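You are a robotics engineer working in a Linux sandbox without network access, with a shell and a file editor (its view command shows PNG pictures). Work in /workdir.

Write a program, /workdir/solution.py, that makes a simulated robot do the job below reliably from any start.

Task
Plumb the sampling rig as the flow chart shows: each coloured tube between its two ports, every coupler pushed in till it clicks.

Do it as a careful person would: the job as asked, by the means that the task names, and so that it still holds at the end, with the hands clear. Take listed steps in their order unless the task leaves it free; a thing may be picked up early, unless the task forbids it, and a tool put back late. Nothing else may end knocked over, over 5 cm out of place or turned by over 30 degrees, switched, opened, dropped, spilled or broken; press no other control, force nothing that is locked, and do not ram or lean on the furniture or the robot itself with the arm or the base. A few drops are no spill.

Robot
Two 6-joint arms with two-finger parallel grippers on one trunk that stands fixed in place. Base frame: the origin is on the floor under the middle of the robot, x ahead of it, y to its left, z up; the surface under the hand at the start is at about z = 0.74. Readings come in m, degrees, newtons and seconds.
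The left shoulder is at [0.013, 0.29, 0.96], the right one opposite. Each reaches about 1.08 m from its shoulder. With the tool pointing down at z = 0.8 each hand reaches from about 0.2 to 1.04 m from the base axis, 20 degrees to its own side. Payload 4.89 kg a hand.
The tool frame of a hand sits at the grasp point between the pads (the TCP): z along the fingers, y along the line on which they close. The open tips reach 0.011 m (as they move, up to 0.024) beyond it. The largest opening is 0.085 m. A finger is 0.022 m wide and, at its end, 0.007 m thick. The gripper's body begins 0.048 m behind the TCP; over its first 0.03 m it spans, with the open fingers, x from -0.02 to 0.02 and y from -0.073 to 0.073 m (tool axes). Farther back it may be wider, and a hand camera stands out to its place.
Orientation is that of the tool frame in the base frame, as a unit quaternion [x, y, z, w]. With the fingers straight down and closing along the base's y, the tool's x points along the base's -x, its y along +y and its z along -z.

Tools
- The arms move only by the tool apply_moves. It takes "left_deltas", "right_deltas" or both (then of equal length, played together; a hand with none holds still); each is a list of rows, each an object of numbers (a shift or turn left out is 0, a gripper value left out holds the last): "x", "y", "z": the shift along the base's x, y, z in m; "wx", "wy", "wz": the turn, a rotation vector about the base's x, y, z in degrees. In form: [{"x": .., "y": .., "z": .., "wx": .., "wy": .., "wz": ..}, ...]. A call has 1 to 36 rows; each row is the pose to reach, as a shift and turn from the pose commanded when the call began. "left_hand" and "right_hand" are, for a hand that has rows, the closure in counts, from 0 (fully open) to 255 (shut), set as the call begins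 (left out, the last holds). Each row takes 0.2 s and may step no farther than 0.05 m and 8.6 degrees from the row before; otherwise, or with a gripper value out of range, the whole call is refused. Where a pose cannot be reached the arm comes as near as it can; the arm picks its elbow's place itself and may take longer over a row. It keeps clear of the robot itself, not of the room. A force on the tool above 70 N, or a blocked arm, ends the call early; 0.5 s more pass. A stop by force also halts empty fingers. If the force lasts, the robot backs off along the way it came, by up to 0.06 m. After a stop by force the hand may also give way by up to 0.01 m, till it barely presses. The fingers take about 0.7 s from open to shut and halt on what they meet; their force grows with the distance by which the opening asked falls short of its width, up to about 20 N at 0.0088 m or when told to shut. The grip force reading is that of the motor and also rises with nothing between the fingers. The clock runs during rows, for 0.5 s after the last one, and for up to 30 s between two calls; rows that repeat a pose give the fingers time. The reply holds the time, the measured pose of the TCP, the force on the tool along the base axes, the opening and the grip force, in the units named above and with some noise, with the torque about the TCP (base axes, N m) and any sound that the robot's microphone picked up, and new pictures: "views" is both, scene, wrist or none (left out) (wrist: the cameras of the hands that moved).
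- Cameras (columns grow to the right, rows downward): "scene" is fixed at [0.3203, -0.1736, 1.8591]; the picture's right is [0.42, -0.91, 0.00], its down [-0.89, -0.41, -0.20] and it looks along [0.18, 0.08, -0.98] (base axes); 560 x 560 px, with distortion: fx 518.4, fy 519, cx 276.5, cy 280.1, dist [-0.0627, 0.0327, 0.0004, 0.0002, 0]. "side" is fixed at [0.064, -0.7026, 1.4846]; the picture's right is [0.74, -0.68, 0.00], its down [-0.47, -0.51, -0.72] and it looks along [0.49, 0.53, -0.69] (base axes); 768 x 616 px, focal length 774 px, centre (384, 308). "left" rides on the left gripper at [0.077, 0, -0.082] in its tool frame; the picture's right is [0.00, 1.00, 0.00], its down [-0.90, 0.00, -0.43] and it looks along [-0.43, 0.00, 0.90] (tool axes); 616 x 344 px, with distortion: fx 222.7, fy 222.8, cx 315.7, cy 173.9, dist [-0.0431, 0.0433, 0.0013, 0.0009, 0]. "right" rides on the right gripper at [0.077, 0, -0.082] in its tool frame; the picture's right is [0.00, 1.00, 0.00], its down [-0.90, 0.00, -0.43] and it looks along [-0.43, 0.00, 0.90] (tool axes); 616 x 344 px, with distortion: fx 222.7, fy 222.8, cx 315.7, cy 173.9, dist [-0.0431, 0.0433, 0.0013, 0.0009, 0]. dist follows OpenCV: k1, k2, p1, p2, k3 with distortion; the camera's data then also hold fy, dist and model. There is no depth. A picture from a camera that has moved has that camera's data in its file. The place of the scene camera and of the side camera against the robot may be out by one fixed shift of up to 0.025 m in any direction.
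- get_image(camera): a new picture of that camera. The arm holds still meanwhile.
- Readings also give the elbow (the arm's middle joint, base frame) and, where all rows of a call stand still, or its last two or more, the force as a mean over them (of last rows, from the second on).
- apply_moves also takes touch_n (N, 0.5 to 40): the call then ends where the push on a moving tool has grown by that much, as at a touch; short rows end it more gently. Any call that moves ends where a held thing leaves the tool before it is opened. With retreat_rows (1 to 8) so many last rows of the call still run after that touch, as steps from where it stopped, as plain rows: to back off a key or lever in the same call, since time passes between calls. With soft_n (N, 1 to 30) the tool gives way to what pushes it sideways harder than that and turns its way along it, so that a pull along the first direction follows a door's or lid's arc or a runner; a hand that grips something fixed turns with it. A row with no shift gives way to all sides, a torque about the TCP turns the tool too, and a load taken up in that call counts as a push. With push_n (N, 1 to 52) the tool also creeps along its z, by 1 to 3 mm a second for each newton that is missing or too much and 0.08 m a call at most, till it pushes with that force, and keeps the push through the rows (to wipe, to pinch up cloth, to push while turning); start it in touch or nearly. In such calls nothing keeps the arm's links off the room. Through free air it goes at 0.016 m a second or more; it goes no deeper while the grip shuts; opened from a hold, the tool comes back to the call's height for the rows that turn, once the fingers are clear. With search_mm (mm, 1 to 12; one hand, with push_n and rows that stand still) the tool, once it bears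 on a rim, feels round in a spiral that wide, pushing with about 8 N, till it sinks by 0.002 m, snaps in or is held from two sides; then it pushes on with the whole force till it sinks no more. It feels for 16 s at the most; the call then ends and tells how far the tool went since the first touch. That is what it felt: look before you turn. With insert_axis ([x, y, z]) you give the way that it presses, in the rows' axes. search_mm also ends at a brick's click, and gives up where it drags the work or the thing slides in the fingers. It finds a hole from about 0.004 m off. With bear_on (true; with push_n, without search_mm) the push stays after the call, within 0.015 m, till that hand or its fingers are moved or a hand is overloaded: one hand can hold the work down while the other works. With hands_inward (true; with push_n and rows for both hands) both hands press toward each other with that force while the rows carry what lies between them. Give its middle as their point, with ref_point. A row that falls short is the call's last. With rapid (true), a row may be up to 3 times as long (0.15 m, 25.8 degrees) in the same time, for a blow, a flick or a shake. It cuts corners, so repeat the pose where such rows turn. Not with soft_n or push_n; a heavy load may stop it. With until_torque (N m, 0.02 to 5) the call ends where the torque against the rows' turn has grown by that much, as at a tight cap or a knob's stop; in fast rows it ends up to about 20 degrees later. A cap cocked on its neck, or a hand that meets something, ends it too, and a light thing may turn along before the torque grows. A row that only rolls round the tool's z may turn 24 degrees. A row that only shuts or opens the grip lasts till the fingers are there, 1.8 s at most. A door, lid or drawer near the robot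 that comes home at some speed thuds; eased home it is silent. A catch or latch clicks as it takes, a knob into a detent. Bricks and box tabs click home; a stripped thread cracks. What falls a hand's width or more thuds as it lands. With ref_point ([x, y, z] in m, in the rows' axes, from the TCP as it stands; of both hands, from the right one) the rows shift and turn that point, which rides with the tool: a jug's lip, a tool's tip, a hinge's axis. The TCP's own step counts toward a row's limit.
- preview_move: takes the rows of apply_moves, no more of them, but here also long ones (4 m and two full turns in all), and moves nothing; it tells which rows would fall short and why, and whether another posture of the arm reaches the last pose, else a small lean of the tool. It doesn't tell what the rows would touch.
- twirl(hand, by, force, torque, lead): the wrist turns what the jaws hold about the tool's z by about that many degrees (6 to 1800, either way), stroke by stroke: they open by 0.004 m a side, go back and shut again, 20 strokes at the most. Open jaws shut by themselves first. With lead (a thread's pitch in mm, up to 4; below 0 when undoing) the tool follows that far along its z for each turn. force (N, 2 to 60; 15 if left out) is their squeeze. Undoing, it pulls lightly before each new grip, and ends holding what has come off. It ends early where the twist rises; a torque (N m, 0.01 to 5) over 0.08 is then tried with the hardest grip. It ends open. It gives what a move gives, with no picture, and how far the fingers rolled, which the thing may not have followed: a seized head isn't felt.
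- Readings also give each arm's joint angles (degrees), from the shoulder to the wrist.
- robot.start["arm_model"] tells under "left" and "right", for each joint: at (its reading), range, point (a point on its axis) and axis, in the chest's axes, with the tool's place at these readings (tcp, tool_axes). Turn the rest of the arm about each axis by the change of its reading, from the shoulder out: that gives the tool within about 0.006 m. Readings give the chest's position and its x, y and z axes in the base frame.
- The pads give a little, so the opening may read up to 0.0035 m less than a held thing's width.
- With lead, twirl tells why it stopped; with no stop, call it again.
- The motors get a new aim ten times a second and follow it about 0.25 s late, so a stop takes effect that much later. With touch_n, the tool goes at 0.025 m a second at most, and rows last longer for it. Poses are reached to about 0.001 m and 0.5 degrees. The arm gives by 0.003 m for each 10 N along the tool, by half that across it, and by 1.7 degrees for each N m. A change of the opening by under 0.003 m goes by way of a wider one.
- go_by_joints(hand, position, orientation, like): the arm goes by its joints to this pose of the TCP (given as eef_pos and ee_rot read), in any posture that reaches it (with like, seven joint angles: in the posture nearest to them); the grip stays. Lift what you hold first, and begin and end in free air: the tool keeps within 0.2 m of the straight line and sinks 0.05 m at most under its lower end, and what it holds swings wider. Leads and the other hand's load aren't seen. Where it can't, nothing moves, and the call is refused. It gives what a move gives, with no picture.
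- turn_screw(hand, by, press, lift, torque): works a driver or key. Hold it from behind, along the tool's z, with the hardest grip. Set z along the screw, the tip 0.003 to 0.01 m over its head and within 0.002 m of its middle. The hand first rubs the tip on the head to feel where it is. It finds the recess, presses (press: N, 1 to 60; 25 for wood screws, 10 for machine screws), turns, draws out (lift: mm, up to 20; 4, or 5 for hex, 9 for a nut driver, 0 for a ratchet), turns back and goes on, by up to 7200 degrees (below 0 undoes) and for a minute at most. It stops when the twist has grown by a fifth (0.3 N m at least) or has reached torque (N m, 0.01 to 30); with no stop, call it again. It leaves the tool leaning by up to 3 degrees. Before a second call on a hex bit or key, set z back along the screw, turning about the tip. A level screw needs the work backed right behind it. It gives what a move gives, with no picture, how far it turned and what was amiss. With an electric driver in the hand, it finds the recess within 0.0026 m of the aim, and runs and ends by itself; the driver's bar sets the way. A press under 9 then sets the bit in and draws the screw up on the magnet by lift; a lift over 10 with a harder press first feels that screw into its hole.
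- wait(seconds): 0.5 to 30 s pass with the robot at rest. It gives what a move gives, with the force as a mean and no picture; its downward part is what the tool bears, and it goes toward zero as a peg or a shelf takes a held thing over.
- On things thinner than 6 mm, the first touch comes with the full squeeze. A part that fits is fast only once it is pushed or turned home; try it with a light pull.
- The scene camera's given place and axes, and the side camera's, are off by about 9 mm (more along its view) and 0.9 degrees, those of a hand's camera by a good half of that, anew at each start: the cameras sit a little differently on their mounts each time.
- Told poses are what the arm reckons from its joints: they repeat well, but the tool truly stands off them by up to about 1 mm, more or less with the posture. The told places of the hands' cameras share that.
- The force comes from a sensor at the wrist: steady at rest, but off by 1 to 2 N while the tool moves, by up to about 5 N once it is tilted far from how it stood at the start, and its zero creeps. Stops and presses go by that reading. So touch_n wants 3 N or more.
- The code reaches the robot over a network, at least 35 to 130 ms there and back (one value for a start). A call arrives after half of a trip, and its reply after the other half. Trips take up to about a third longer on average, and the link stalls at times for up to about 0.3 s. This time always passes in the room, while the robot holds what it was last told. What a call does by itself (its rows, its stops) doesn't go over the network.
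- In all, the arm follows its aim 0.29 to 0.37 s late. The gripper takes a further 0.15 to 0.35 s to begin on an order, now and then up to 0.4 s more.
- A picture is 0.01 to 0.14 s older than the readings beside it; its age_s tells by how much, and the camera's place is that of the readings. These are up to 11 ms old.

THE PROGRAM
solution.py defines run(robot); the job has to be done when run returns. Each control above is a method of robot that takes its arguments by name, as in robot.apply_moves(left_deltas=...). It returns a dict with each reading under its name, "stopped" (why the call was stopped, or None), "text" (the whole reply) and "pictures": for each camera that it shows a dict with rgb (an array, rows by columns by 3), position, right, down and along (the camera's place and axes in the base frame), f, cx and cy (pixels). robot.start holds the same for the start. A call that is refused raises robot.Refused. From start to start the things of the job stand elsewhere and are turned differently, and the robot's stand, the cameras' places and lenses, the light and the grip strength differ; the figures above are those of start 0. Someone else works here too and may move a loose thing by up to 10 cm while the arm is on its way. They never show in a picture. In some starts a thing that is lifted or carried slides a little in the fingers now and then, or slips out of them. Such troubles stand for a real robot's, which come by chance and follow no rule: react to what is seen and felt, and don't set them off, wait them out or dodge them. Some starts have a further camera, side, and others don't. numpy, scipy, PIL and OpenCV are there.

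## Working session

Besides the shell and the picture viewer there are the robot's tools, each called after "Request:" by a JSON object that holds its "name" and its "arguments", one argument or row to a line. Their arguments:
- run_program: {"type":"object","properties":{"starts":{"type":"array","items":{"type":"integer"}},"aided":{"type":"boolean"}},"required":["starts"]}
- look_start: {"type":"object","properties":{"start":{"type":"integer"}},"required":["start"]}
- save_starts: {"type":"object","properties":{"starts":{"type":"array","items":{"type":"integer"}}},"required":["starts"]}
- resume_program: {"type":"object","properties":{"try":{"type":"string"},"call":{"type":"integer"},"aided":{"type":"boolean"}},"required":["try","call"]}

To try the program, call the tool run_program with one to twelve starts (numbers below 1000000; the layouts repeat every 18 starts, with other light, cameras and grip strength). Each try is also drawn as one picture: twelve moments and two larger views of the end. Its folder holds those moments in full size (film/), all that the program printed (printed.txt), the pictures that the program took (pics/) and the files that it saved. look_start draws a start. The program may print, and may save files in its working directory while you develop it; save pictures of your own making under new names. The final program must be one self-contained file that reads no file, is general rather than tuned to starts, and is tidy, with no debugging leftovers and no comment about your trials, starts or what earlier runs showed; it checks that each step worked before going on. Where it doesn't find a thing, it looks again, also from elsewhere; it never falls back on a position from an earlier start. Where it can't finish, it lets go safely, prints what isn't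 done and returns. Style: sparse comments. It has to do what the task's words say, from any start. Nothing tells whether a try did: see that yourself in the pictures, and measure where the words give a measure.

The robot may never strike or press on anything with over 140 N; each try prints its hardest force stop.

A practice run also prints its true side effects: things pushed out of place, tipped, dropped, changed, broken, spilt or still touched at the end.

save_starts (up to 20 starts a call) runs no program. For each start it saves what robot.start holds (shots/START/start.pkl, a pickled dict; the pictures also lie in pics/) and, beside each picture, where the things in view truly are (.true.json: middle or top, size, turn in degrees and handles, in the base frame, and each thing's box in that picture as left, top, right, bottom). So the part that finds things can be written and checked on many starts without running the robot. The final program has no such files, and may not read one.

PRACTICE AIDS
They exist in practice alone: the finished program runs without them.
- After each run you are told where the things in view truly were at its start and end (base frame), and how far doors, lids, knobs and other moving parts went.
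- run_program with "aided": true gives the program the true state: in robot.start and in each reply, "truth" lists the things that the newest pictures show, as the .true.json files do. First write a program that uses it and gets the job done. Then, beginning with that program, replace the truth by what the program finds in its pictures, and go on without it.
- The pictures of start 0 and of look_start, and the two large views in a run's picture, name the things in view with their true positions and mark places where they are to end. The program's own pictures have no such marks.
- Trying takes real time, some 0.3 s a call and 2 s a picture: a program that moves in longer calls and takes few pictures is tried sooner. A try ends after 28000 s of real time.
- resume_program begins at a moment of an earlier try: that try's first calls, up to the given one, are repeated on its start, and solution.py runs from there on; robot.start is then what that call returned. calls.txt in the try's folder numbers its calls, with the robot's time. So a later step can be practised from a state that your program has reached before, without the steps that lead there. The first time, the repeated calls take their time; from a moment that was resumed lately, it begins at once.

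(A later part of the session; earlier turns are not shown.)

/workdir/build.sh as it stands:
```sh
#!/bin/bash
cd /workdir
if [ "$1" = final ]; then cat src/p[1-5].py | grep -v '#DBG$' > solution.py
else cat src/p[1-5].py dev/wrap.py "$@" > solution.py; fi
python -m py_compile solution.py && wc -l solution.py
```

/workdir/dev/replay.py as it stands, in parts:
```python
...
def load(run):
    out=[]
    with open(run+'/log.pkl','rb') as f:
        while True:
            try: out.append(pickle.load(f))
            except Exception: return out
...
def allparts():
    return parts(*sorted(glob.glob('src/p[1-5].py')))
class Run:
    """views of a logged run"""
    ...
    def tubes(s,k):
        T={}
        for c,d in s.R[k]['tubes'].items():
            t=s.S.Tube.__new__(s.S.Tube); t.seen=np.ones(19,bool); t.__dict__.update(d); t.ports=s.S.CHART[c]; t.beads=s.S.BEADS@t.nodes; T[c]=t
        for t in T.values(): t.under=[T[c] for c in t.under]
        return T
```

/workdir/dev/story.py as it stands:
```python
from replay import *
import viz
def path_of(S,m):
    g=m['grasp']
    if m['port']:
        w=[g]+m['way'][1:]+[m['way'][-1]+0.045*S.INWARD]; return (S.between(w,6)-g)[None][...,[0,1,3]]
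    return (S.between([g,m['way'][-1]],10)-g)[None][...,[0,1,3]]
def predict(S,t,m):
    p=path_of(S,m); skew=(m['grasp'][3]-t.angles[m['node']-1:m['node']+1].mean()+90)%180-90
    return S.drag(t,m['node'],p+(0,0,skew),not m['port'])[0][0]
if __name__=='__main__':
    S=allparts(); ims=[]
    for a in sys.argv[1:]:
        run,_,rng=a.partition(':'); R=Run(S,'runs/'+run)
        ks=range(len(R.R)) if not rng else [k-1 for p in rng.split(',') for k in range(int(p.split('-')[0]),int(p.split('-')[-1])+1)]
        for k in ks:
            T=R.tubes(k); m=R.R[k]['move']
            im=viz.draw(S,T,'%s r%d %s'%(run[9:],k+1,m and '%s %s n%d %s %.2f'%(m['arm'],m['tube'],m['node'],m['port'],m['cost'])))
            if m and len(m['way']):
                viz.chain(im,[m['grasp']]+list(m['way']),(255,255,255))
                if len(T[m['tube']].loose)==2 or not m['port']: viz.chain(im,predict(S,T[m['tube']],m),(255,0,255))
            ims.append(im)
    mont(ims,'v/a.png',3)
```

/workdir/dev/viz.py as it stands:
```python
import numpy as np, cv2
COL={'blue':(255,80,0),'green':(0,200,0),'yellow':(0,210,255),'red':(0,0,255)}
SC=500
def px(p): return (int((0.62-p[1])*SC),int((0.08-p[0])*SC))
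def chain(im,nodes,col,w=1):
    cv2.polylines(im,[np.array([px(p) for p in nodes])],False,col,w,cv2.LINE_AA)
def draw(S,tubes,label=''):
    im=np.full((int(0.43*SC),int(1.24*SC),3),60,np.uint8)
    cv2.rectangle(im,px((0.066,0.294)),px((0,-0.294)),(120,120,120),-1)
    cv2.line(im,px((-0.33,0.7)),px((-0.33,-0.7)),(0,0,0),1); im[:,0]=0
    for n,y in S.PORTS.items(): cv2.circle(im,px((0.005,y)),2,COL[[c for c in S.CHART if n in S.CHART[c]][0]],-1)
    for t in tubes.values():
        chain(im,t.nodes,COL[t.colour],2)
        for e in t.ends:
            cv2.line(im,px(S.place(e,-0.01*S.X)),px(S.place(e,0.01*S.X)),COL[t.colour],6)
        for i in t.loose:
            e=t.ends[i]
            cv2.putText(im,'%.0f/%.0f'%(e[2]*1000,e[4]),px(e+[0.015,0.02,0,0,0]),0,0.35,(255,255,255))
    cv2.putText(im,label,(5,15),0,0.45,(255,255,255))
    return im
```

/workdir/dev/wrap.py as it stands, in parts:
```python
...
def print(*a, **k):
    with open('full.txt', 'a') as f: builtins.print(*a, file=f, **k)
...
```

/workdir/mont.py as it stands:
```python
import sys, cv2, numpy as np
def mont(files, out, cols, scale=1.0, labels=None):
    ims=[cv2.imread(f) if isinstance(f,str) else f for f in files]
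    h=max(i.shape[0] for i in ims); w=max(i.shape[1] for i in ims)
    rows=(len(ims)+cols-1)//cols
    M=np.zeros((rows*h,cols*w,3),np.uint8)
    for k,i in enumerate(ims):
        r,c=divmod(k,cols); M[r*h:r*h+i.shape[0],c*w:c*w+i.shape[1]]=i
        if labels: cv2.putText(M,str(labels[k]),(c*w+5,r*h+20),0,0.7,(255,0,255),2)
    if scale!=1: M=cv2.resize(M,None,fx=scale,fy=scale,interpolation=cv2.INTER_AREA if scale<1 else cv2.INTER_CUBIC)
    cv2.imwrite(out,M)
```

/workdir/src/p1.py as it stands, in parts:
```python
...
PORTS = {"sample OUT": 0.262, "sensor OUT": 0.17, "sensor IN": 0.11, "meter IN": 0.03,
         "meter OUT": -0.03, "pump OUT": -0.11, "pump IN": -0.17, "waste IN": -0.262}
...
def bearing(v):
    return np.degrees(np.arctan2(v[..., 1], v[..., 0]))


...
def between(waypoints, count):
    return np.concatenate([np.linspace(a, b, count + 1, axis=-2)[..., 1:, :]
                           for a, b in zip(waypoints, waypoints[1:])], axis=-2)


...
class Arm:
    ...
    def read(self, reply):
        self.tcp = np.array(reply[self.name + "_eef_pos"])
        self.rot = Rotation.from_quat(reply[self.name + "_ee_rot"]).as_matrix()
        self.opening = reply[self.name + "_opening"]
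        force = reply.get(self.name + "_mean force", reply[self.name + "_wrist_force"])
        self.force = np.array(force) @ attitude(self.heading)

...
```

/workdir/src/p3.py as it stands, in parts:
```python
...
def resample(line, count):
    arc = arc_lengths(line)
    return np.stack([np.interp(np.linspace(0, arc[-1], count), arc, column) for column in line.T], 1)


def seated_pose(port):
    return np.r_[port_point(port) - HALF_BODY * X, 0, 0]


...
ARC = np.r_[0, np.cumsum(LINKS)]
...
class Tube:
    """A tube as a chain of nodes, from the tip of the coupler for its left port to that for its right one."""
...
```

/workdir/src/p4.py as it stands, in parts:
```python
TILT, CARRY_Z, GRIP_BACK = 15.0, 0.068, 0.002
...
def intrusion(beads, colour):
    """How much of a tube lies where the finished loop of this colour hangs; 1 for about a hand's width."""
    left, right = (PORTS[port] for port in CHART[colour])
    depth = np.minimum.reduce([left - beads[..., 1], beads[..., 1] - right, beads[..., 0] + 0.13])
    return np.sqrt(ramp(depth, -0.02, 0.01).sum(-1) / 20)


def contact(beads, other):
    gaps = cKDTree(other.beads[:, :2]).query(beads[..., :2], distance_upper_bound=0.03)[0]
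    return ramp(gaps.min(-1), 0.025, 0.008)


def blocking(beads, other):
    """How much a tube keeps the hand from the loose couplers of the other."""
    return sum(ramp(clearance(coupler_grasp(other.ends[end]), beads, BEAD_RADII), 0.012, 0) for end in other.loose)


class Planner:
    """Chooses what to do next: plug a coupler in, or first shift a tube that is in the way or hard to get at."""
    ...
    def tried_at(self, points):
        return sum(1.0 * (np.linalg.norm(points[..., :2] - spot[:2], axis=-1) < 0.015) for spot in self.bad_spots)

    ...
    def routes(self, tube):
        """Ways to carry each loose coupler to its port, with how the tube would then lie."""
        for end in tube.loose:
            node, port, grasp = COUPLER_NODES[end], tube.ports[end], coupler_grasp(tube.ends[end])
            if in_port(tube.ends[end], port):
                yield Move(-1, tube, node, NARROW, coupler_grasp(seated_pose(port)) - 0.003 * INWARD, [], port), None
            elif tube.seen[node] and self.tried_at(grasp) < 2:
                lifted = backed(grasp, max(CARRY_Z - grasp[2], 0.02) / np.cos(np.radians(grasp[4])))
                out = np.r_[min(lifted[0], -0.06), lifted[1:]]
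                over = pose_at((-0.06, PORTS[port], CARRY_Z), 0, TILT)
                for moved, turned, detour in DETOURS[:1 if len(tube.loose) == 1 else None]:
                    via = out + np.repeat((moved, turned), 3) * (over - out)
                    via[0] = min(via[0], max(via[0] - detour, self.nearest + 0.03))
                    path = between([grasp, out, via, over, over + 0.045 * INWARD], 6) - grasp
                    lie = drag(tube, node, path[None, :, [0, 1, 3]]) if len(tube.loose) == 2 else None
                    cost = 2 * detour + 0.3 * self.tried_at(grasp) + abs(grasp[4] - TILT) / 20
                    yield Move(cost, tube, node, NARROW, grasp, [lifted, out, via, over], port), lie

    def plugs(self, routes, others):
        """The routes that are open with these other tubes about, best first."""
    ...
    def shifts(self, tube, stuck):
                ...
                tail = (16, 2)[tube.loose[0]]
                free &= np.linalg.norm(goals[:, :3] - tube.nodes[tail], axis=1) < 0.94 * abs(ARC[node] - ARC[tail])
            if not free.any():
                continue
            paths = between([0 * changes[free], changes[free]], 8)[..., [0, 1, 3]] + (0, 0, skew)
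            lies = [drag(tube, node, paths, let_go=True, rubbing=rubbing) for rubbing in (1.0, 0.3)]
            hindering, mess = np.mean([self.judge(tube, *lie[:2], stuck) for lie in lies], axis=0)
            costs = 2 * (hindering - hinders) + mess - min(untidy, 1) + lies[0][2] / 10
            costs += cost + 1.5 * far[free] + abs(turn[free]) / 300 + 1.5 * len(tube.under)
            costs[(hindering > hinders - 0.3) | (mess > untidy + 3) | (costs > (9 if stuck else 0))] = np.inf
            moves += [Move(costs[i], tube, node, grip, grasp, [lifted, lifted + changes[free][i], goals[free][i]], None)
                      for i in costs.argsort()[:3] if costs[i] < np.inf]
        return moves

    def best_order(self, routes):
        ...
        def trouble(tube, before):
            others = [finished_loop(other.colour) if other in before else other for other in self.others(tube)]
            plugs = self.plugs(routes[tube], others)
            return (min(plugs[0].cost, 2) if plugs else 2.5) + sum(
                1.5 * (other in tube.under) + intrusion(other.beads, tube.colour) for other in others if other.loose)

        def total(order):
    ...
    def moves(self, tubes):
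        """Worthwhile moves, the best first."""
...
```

```bash
cd /workdir; for r in runs/008_*; do echo "== $r: $(grep ROUND $r/full.txt | sed -E "s/.*\('(.)[a-z]*', '(.)[a-z]*', ([0-9]+), (None|'[^']*'), ([-0-9.]+).*/\2\3\4(\5)/; s/None\(/*(/; s/'[^']*'//" | tr '\n' ' ')"; grep -E "SEARCH|second|UNSEAT|SET DOWN|REFUSED|bare|left the tool|thud" $r/full.txt | cut -c1-200; done; echo; grep -h "  home" runs/008_*/full.txt | sort -k2 -n | sed -n '1,3p;$p'; grep -h "  home" runs/008_*/full.txt | grep False; grep -h "  held" runs/008_*/full.txt | sort -k2 -n | sed -n '1,4p;$p'
```

```text
== runs/008_start10: g1(0.13) g17(0.0) b1(0.03) b17(0.0) y1*(-3.36) r17*(-0.94) r17*(-0.91) y17(0.73) r1*(-1.17) r1*(-0.6) r1*(-1.16) r1(0.03) y1(0.01) r17(0.0) ROUND 15 #365 None 
  SEARCH [13.5 -0.   2.   0.2 -3.3 -0.5] [-7.3 -0.7  0.4]
  SEARCH [11.3 -0.4  1.7 -0.  -1.9  0.1] [-6.8 -0.1  0.5]
== runs/008_start11: g17(0.03) y17*(-3.44) g1(0.0) y1(0.04) y12*(-2.75) y17(0.0) r17(0.04) r1(0.0) b17(0.52) b1(0.0) ROUND 11 #287 None 
  bare [-0.3  0.1  0.9] 0.0073 5.0
  SEARCH [14.3 -0.1  1.   0.5 -3.1  0.2] [-6.5  0.8  1.1]
== runs/008_start13: g1(1.37) g17*(-2.35) g17(0.0) b1(0.35) b17(0.0) r17*(-2.36) y1(0.57) r4*(-0.74) y17(0.0) r17(0.05) r1(0.0) ROUND 12 #304 None 
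  bare [-0.4  0.3  0.7] 0.0053 4.0
== runs/008_start14: g1(0.27) g17(0.0) b17(0.03) b1(0.0) y1(0.22) y17(0.0) r1(0.03) r17(0.0) ROUND 9 #246 None 
== runs/008_start15: y17*(-3.16) y17(0.03) y1(0.0) r1(0.13) r17(0.0) g1(0.05) g17(0.0) b17(0.03) b1(0.0) ROUND 10 #265 None 
  SEARCH [14.5  0.3  1.3 -0.1 -2.8  0.4] [-5.8  0.7  0.7]
== runs/008_start16: y1(0.27) y17(0.0) r1(0.03) r17(0.0) b17(0.99) g17*(-2.79) b1(0.0) g17(0.03) g1(0.0) ROUND 10 #265 None 
== runs/008_start17: y1*(-0.84) g17(0.22) g1(0.0) b1(0.04) b17(0.0) y17*(-0.14) r1(0.03) r17(0.0) y1(0.03) y17(0.0) ROUND 11 #284 None 
  SEARCH [13.7  0.   1.3  0.3 -2.5  0.1] [-8.   0.3  1.2]
  SEARCH [14.4  0.   1.6 -0.3 -3.9 -0.8] [-7.1 -0.2  0.2]
== runs/008_start2: y17(0.03) y1(0.0) r1(0.02) r17(0.0) g1(1.3) g17(0.08) b17(0.04) b1(0.0) ROUND 9 #246 None 
  SEARCH [14.1  0.3  1.4 -0.6 -2.8 -0.5] [-6.4  0.9  0.3]
== runs/008_start3: y1*(-3.18) b17*(-2.59) y17*(-0.83) r17(0.03) r1(0.0) y1(0.03) y17(0.0) b1*(-0.49) g17(0.22) b1*(-2.45) b1*(-2.72) g1(0.0) b1(0.12) b17(0.0) ROUND 15 #361 None 
== runs/008_start5: y17(1.16) g1*(-2.57) y1(0.05) r17(0.03) r1(0.0) g17(0.03) g4*(-2.75) g1(0.0) b17(0.04) b1(0.0) ROUND 11 #285 None 
  SEARCH [13.9 -0.1  1.9  0.2 -2.8 -0.1] [-7.7 -0.5  1.6]
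  SEARCH [14.1  0.4  1.8 -0.1 -2.3  0.9] [-6.7  0.9  3.3]
  bare [0.6 0.3 2. ] 0.0067 4.0
== runs/008_start6: g17(0.33) g1(0.0) b17(0.02) b1(0.0) y1(0.8) y12*(-2.81) y17(0.03) r17(0.06) r1(0.0) ROUND 10 #266 None 
  SEARCH [14.7 -0.3  1.2  0.  -3.1 -0.4] [-7.  -2.   0.7]
  bare [-0.2  0.1  0.1] 0.0092 5.0
== runs/008_start9: y17(0.03) y3*(-2.74) y1(0.0) r1(0.03) r17(0.0) g1*(-3.4) b17(1.08) b1(0.19) g17(0.03) g1(0.0) ROUND 11 #286 None 
  SEARCH [13.9  1.6  0.9 -2.5 -2.9 -1.4] [-7.2  1.1  0. ]
  bare [ 0.2 -0.   1.3] 0.0078 5.0
  SEARCH [14.6 -0.   1.1 -0.1 -2.5 -0.3] [-7.  -1.   1.7]

  home -17.2 [-9.   0.7  2. ] True
  home -17.1 [-11.9  -1.3   1.7] False
  home -16.5 [-11.2   2.1   1.6] False
  home -13.2 [-19.4  -2.6   0.4] True
  home -15.1 [-18.6   0.4   1. ] False
  home -17.1 [-11.9  -1.3   1.7] False
  home -16.5 [-11.2   2.1   1.6] False
  held -2.1 -1.0 0.076 0.0139
  held -2.1 0.0 0.018 0.0141
  held -1.4 1.0 0.02 0.0139
  held -1.1 0.5 0.019 0.0139
  held 1.3 1.0 0.058 0.0141
```

View /workdir/runs/008_start10/film.png

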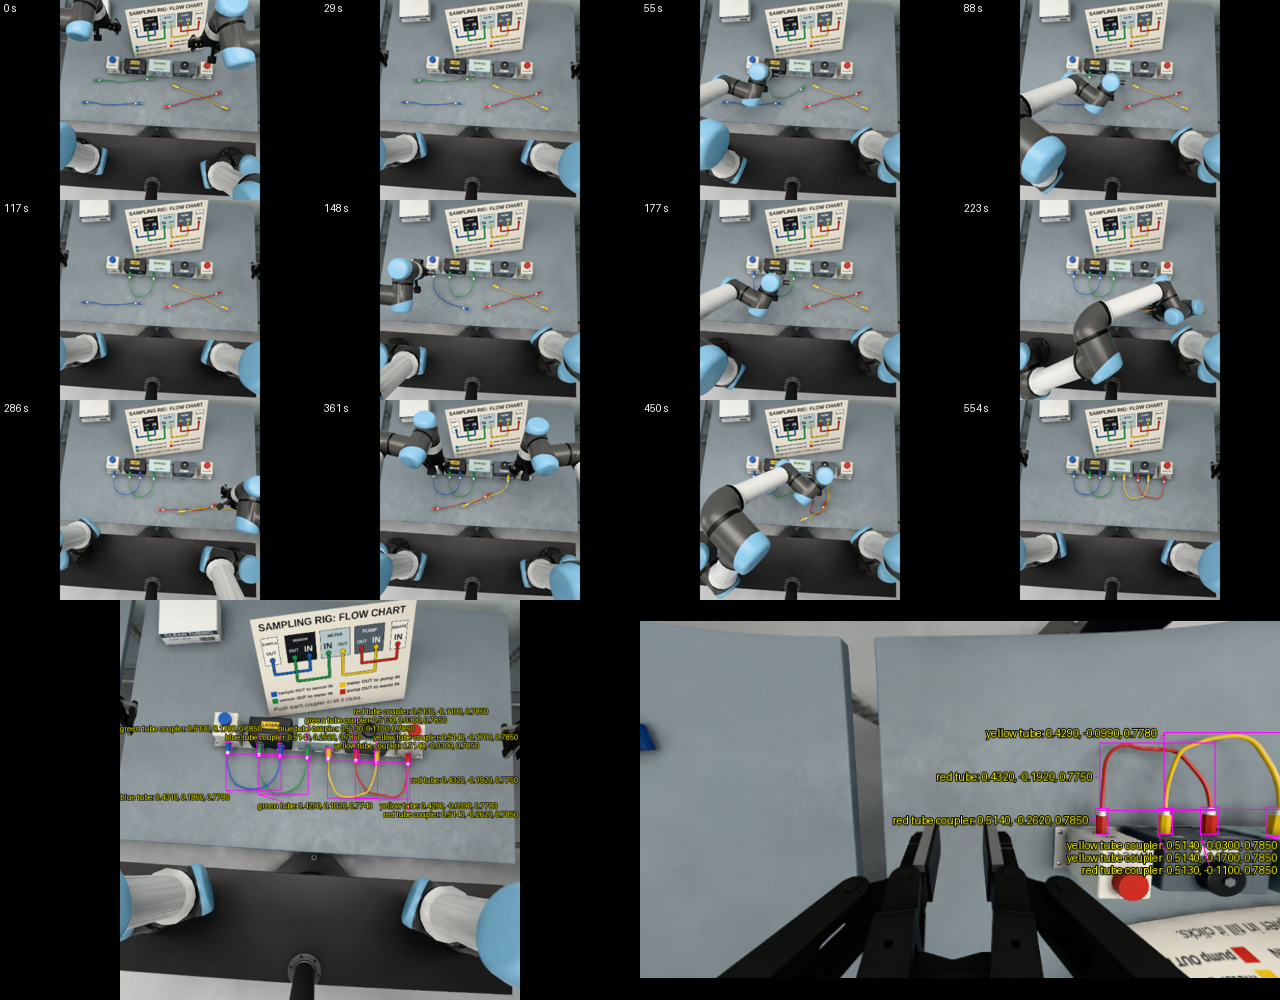

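```bash
cd /workdir && grep -h -B7 SEARCH runs/008_*/full.txt | grep -E "ROUND|held|push|SEARCH|down" | grep -v "#[0-9]* t=" | cut -c1-75 | paste - - - - | cut -c1-250 | head -14; python dev/story.py 008_start10:5-13 008_start3:1-4,8-12
```

```text
ROUND 8 #199 ('right', 'yellow', 17, 'pump IN', 0.73, [-0.164, -0.459, 0.00	  down [ 0.9 -0.2 -0.1 -0.3 -0.1  0.1] [0.5 0.4 1.8] shut 0.014 [ 0.4 -0.  	  held 0.3 4.5 0.032 0.014	  push [ 2.   0.1  0.7 -0.2  0.2 -0.1] [ 0.  -0.3 -0.8]
  SEARCH [13.5 -0.   2.   0.2 -3.3 -0.5] [-7.3 -0.7  0.4]	ROUND 13 #310 ('right', 'yellow', 1, 'meter OUT', 0.01, [-0.258, -0.042, 0.	  down [ 0.   0.4 -0.2 -0.   0.1 -0.2] [-1.  -0.9 -0.4] shut 0.014 [-0.9 -0	  held -0.9 -3.5 0.021 0.014
  push [ 3.3 -0.4  0.3  0.1  0.1 -0.1] [-1.1  0.1 -0.9]	  SEARCH [11.3 -0.4  1.7 -0.  -1.9  0.1] [-6.8 -0.1  0.5]	ROUND 10 #261 ('left', 'blue', 1, 'sample OUT', 0.0, [-0.26, 0.277, 0.007, 	  down [-0.3  0.  -0.2  0.3  0.  -0. ] [-0.9 -0.5  1. ] shut
  held 0.2 -0.5 0.019 0.0139	  push [ 2.7  0.   0.1 -0.  -0.4  0. ] [0.5 0.9 0.9]	  SEARCH [14.3 -0.1  1.   0.5 -3.1  0.2] [-6.5  0.8  1.1]	ROUND 8 #212 ('left', 'blue', 17, 'sensor IN', 0.03, [-0.235, 0.061, 0.007,
  down [ 0.4 -0.6 -0.1 -0.2  0.  -0.1] [2.5 1.2 0.1] shut 0.0141 [2.7 0.9 0	  held -0.2 1.0 0.024 0.0141	  push [ 3.5  0.4  0.  -0.2  0.1 -0.1] [ 1.2  0.1 -0.3]	  SEARCH [14.5  0.3  1.3 -0.1 -2.8  0.4] [-5.8  0.7  0.7]
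ROUND 4 #104 ('left', 'blue', 1, 'sample OUT', 0.04, [-0.228, 0.376, 0.007,	  down [-0.  -0.4  0.2  0.2  0.1  0.2] [-0.2  0.4 -0.2] shut 0.014 [0.3 0.4	  held -0.1 0.0 0.028 0.0137	  push [ 2.6 -0.2  0.5  0.4 -0.1 -0.2] [-1.3 -0.1 -0.4]
  SEARCH [13.7  0.   1.3  0.3 -2.5  0.1] [-8.   0.3  1.2]	ROUND 9 #231 ('right', 'yellow', 1, 'meter OUT', 0.03, [-0.195, -0.19, 0.00	  down [ 0.  -0.1 -0.3  0.2  0.1  0.1] [ 0.2  0.1 -0.1] shut 0.0137 [ 0.5 -	  held -0.1 0.0 0.031 0.014
  push [ 3.1 -0.1  0.2  0.1 -0.2  0.1] [ 0.4  0.1 -0.2]	  SEARCH [14.4  0.   1.6 -0.3 -3.9 -0.8] [-7.1 -0.2  0.2]	ROUND 7 #193 ('left', 'blue', 17, 'sensor IN', 0.04, [-0.243, 0.076, 0.007,	  down [-0.3  0.8  0.2 -0.6  0.2 -0.3] [ 0.2  0.1 -0.7] shut
  held -0.0 -0.5 0.021 0.014	  push [ 2.7  0.2  0.6  0.1 -0.2 -0.1] [ 0.3  1.1 -0.7]	  SEARCH [14.1  0.3  1.4 -0.6 -2.8 -0.5] [-6.4  0.9  0.3]	ROUND 1 #31 ('right', 'yellow', 17, 'pump IN', 1.16, [-0.014, -0.43, 0.007,
  down [ 0.1  0.4  0.1  0.2 -0.1  0.1] [-0.1  0.3  0.9] shut 0.0139 [0.8 0.	  held -0.0 4.5 0.056 0.0139	  push [ 0.9  0.4 -0.  -0.  -0.1  0.1] [-0.7 -0.6  0.7]	  SEARCH [13.9 -0.1  1.9  0.2 -2.8 -0.1] [-7.7 -0.5  1.6]
ROUND 3 #77 ('left', 'yellow', 1, 'meter OUT', 0.05, [-0.06, 0.062, 0.007, 	  down [-0.5 -0.4  0.1  0.   0.1  0. ] [0.1 0.1 1.4] shut 0.0143 [ 0.5 -0.3	  held -0.7 0.5 0.022 0.0143	  push [ 2.8 -0.2  0.8  0.1  0.2 -0.2] [0.1 0.1 1. ]
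  SEARCH [14.1  0.4  1.8 -0.1 -2.3  0.9] [-6.7  0.9  3.3]	ROUND 5 #139 ('right', 'yellow', 1, 'meter OUT', 0.8, [-0.077, -0.117, 0.00	  down [ 0.5  0.4  0.1  0.1 -0.  -0.1] [-0.3 -0.7 -0.2] shut 0.014 [-0.2 -0	  held -0.5 1.5 0.026 0.014
  push [ 3.2 -0.3  0.2 -0.2 -0.2  0. ] [-0.2 -1.2 -0.3]	  SEARCH [14.7 -0.3  1.2  0.  -3.1 -0.4] [-7.  -2.   0.7]	ROUND 1 #31 ('right', 'yellow', 17, 'pump IN', 0.03, [-0.033, -0.436, 0.007	  down [0.5 0.3 0.2 0.  0.1 0.1] [-0.1  0.1  0.6] shut 0.013
  held 0.2 3.0 0.029 0.0139	  push [ 2.3  0.6 -0.9  0.1  0.1 -0.1] [ 0.8  3.1 -0.6]	  SEARCH [13.9  1.6  0.9 -2.5 -2.9 -1.4] [-7.2  1.1  0. ]	ROUND 8 #205 ('left', 'blue', 1, 'sample OUT', 0.19, [-0.224, 0.302, 0.007,
```

View /workdir/v/a.png

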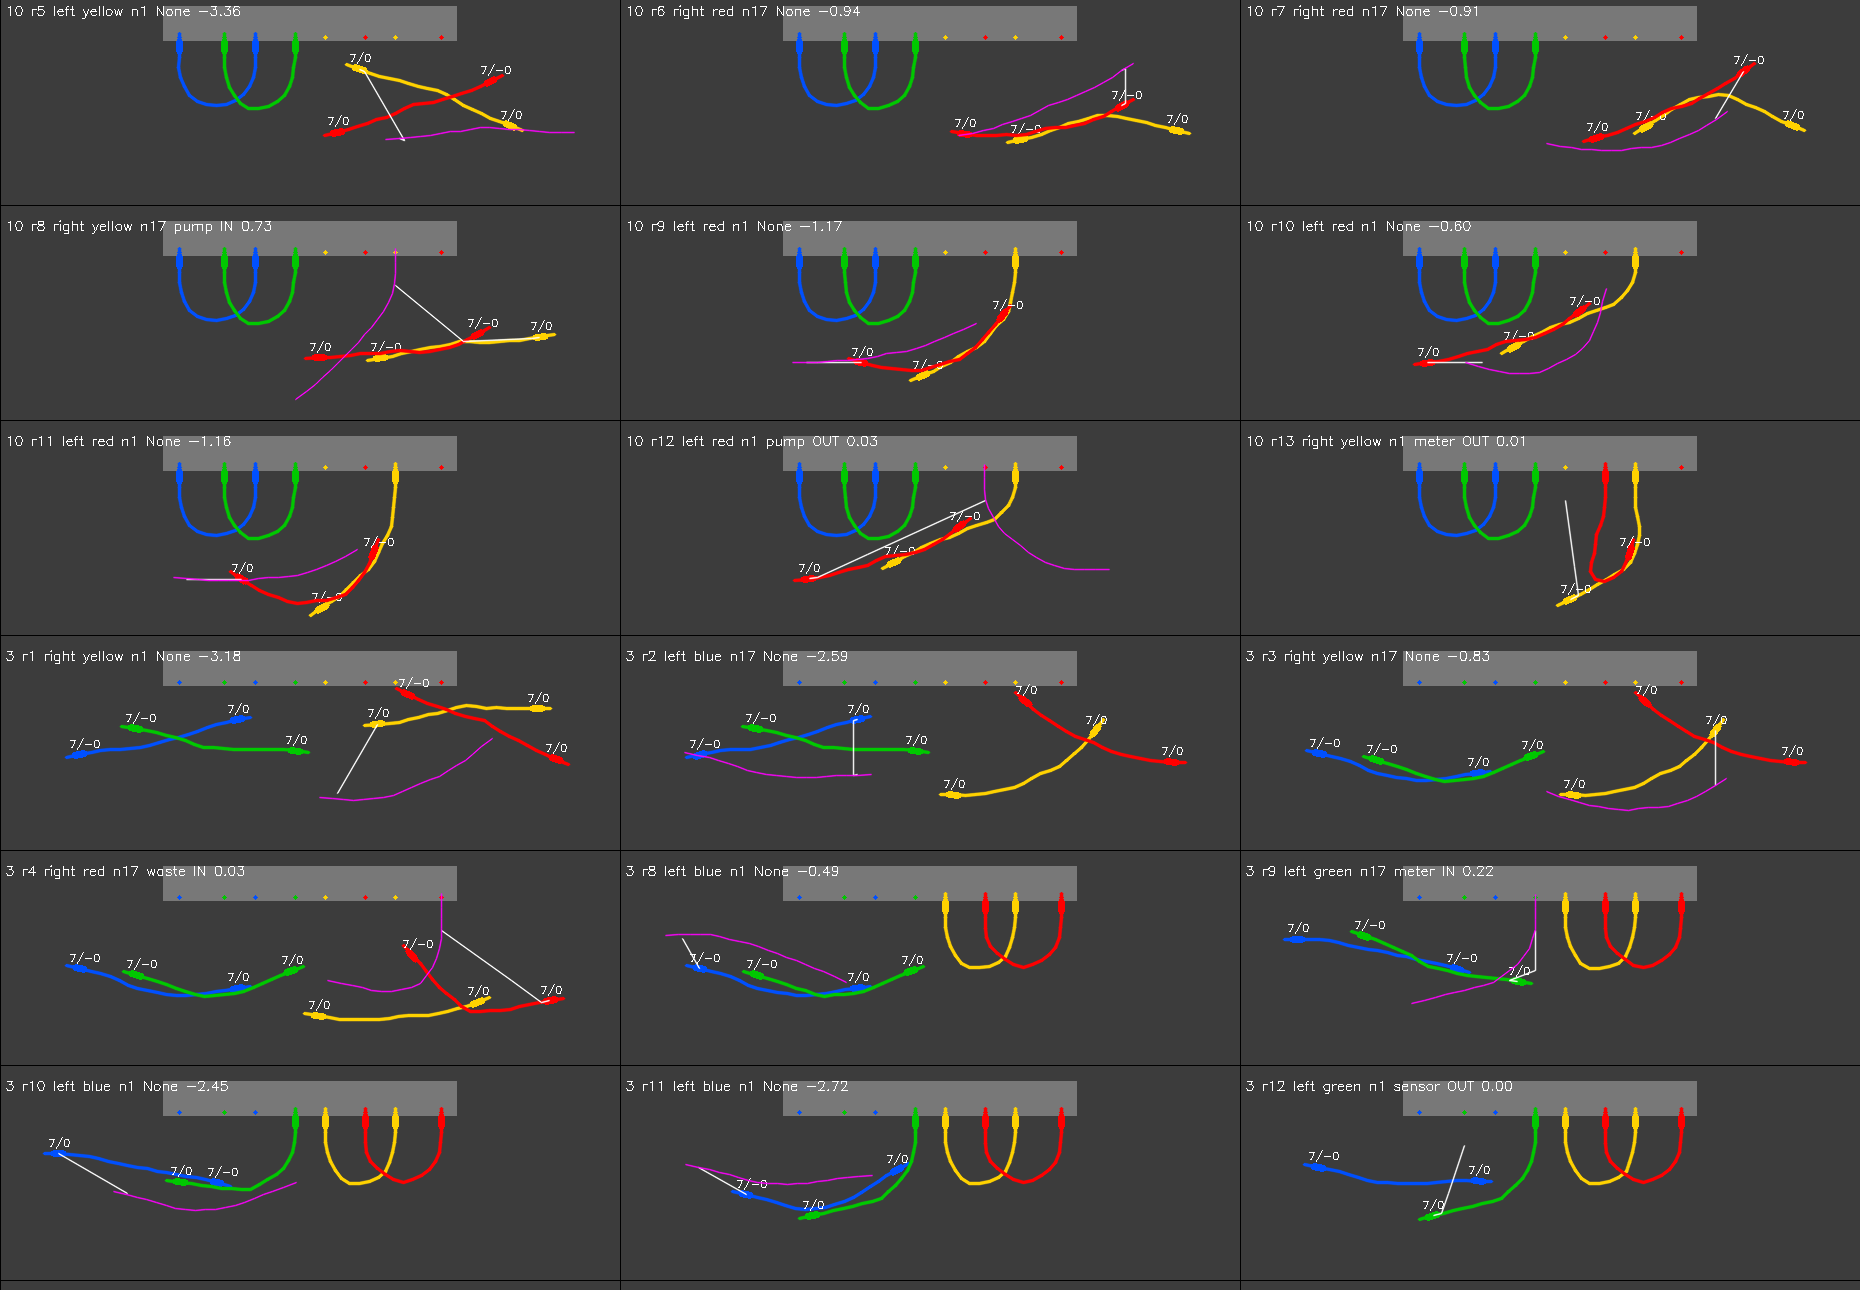

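```bash
cd /workdir && python - <<'E'
s=open('src/p4.py').read()
s=s.replace('''def blocking(beads, other):''','''def twisting(tube, waypoints):
    """Whether the hand, going this way, would wind the tube round one that lies on it."""
    return sum(contact(between(waypoints, 20)[..., 3:, :], other) for other in tube.under)


def blocking(beads, other):''')
s=s.replace('''                    cost = 2 * detour + 0.3 * self.tried_at(grasp) + abs(grasp[4] - TILT) / 20
''','''                    cost = 2 * detour + 0.3 * self.tried_at(grasp) + abs(grasp[4] - TILT) / 20
                    cost += 1.5 * twisting(tube, [grasp, out, via, over])
''')
s=s.replace('''            costs += cost + 1.5 * far[free] + abs(turn[free]) / 300 + 1.5 * len(tube.under)
''','''            costs += cost + 1.5 * far[free] + abs(turn[free]) / 300
            costs += len(tube.under) + 6 * twisting(tube, [grasp, goals[free]])
''')
s=s.replace('''            return (min(plugs[0].cost, 2) if plugs else 2.5) + sum(
                1.5 * (other in tube.under) + intrusion(other.beads, tube.colour) for other in others if other.loose)
''','''            in_the_way = [intrusion(other.beads, tube.colour) * (1 + 1.5 * len(other.under)) + (other in tube.under)
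                          for other in others if other.loose]
            return (min(plugs[0].cost, 2) if plugs else 2.5) + sum(in_the_way)
''')
open('src/p4.py','w').write(s)
E
cat > dev/t6.py <<'E'
from replay import *
import time,viz,story,itertools
S=allparts()
ims=[]
def remake(t,nodes,seated):
    nodes=nodes.copy(); nodes[:,2]=0.003; nodes[[0,1,2,16,17,18],2]=0.007
    ends=[np.r_[nodes[1],S.bearing(nodes[0]-nodes[1]),0],np.r_[nodes[17],S.bearing(nodes[18]-nodes[17]),0]]
    for i in (0,1):
        if t.ports[i] in seated:
            ends[i]=S.seated_pose(t.ports[i]); a=abs(S.ARC-S.ARC[(2,16)[i]]); nodes[:,2]=np.maximum(nodes[:,2],np.interp(a,[0,.04,.14],[.045,.04,.003]))
    line=nodes[2:-2]
    if t.ports[1] in seated and t.ports[0] not in seated: ends=ends[::-1]; line=line[::-1]
    return S.Tube(t.colour,ends,line,seated)
def crosses(a,b): return np.linalg.norm(a.beads[:,None,:2]-b.beads[:,:2],axis=2).min()<0.005
for name in sys.argv[1:]:
    run=sorted(glob.glob('runs/*_start%s/rounds.pkl'%name))[-1]
    R=Run.__new__(Run); R.S=S; R.R=pickle.load(open(run,'rb')); T=R.tubes(0)
    P=S.Planner(R.R[0]['frames'][0][0][0]); seated=set()
    for k in range(20):
        t0=time.time(); m=next(P.moves(list(T.values())),None)
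        if m is None: break
        c=m.tube.colour
        lab='%s %s n%d %s c%.2f %s'%(name,c,m.node,m.port,m.cost,' '.join(t.colour[0]+'<'+u.colour[0] for t in T.values() for u in t.under)); print('%s%d%s(%.1f)'%(c[0],m.node,'' if m.port else '*',m.cost),end=' ')
        im=viz.draw(S,T,lab); viz.chain(im,[m.grasp]+m.way,(255,255,255))
        if m.port and len(m.tube.loose)==1:
            a,b=(S.PORTS[p] for p in m.tube.ports); u=np.linspace(0,np.pi,60); l=S.resample(np.c_[-0.036-0.1*np.sin(u)**0.8,(a+b)/2+(a-b)/2*np.cos(u),0*u],15); n=np.vstack([l[:2],l,l[-2:]])
        else:
            n=story.predict(S,m.tube,m._asdict()); viz.chain(im,n,(255,0,255))
        if m.tube.under or any(m.tube in t.under for t in T.values()): ims.append(im)
        if m.port: seated.add(m.port)
        was={(t.colour,u.colour) for t in T.values() for u in t.under}
        T[c]=remake(m.tube,n,seated)
        for t in T.values(): t.under=[]
        for a,b in itertools.permutations([t for t in T.values() if t.loose],2):
            if crosses(a,b) and ((a.colour,b.colour) in was or ((b.colour,a.colour) not in was and b.colour==c)): a.under.append(b)
    print(name,len(seated))
mont(ims,'v/a.png',4)
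E
python dev/t6.py 0 1 2 3 4 5 6 7 8 9 10 11 12 13 14 15 16 17; python -c "
import cv2;i=cv2.imread('v/a.png');print(i.shape);cv2.imwrite('v/a.png',cv2.resize(i,None,fx=.75,fy=.75,interpolation=cv2.INTER_AREA))"
```

```text
g17(0.0) g1(0.0) b1(0.0) b17(0.0) y17(1.9) y4*(-3.3) y1(0.0) r1(0.0) r17(0.0) 0 8
g1(0.4) g17(0.0) b1(0.0) b17(0.0) y1(0.1) y17(0.0) r17(0.0) r1(0.0) 1 8
y17(0.0) y1(0.0) r1(0.0) r17(0.0) g1(1.4) g12*(-2.4) g17(0.0) b17(0.0) b1(0.0) 2 8
g1*(-5.0) b17(1.4) b1*(-2.3) b1(0.0) g1(0.0) g17(0.0) r10*(-2.4) y17(0.0) y1(0.0) r17(0.0) r1(0.0) 3 8
r17(0.0) r1(0.0) g1(0.3) b1*(-2.5) g17(0.0) y1(0.0) y17(0.0) b17(0.0) b1(0.0) 4 8
y17(1.2) y1(0.1) r17(0.0) r1(0.0) g1(1.4) g12*(-2.4) g17(0.0) b17(0.0) b1(0.0) 5 8
g17(0.3) g1(0.0) b17(0.0) b1(0.0) y1(0.8) y17(0.2) r17(0.1) r1(0.0) 6 8
g1(1.8) g12*(-1.9) g17(0.0) b17(0.0) b1(0.0) y1*(-3.1) r17(0.4) r1(0.0) y1(0.0) y17(0.0) 7 8
r17(0.0) r1(0.0) b1(0.0) b17(0.0) y17(1.5) y6*(-3.0) y1(0.0) g17(0.3) g1(0.0) 8 8
y17(0.0) y1(0.0) r1(0.0) r17(0.0) b17*(-3.7) g1(0.1) g17(0.0) b17(0.0) b1(0.0) 9 8
g1(0.1) g17(0.0) b1(0.0) b17(0.0) r17*(-2.5) y17(1.9) y4*(-0.1) y1(0.0) r17(0.0) r1(0.0) 10 8
g17(0.0) y17*(-2.4) g1(0.0) y1(0.0) y17(0.0) r17(0.0) r1(0.0) b1(0.4) b17(0.0) 11 8
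y17(1.1) y4*(-2.2) y1(0.0) r17(0.0) r1(0.0) g17*(-1.3) b1(0.0) b17(0.0) g17(0.0) g1(0.0) 12 8
g1(1.4) g17(0.3) b1(0.3) b17(0.0) r17*(-3.8) y1(0.8) r6*(-1.1) y17(0.0) r1(0.0) r17(0.0) 13 8
g1(0.3) g17(0.0) b17(0.0) b1(0.0) y1(0.2) y17(0.0) r1(0.0) r17(0.0) 14 8
y17*(-3.2) y17(0.0) y1(0.0) r1(0.1) r17(0.0) g1(0.1) g17(0.0) b17(0.0) b1(0.0) 15 8
y1(0.3) y17(0.0) r1(0.0) r17(0.0) b17(1.0) g17*(-0.1) b1(0.0) g1(0.0) g17(0.0) 16 8
y17*(-1.3) r17(0.0) y17*(-1.5) r1(0.0) y1(0.0) y17(0.0) g17(0.2) g1(0.0) b1(0.0) b17(0.0) 17 8
(860, 2480, 3)
```

View /workdir/v/a.png

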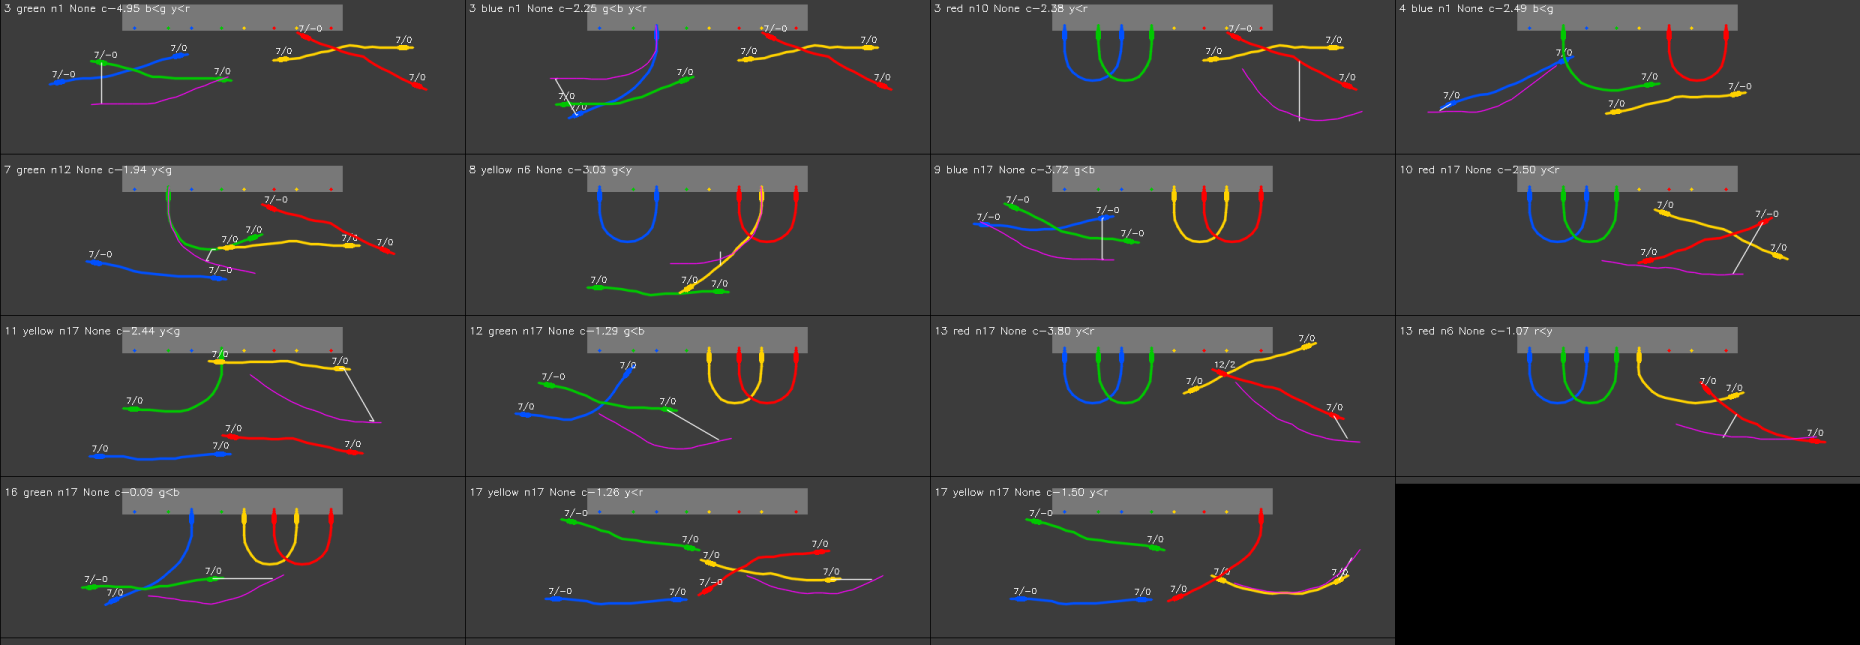

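```bash
cd /workdir && ./build.sh && ls runs/008_start10 && cat > dev/sum.sh <<'E'
for r in runs/$1_*; do echo "== ${r#runs/}: $(grep ROUND $r/full.txt | grep -v 'None$' | sed -E "s/.*\('(.)[a-z]*', '(.)[a-z]*', ([0-9]+), (None|'[^']*'), ([-0-9.]+).*/\2\3\4(\5)/; s/None\(/*(/; s/'[^']*'//; s/\(0\.0[0-9]?\)//" | tr '\n' ' ') snaps $(grep -c 'heard: snap' $r/full.txt) search $(grep -c SEARCH $r/full.txt)"; awk '/ROUND/{n=$2} /second|UNSEAT|SET DOWN|REFUSED|left the tool|thud|FAILED|Not done|blocked/{print "    r" n ":" substr($0,1,150)}' $r/full.txt; done
E
```

```text
1110 solution.py
calls.txt
film
film.png
full.txt
log.pkl
pics
printed.txt
rounds.pkl
solution.py
```

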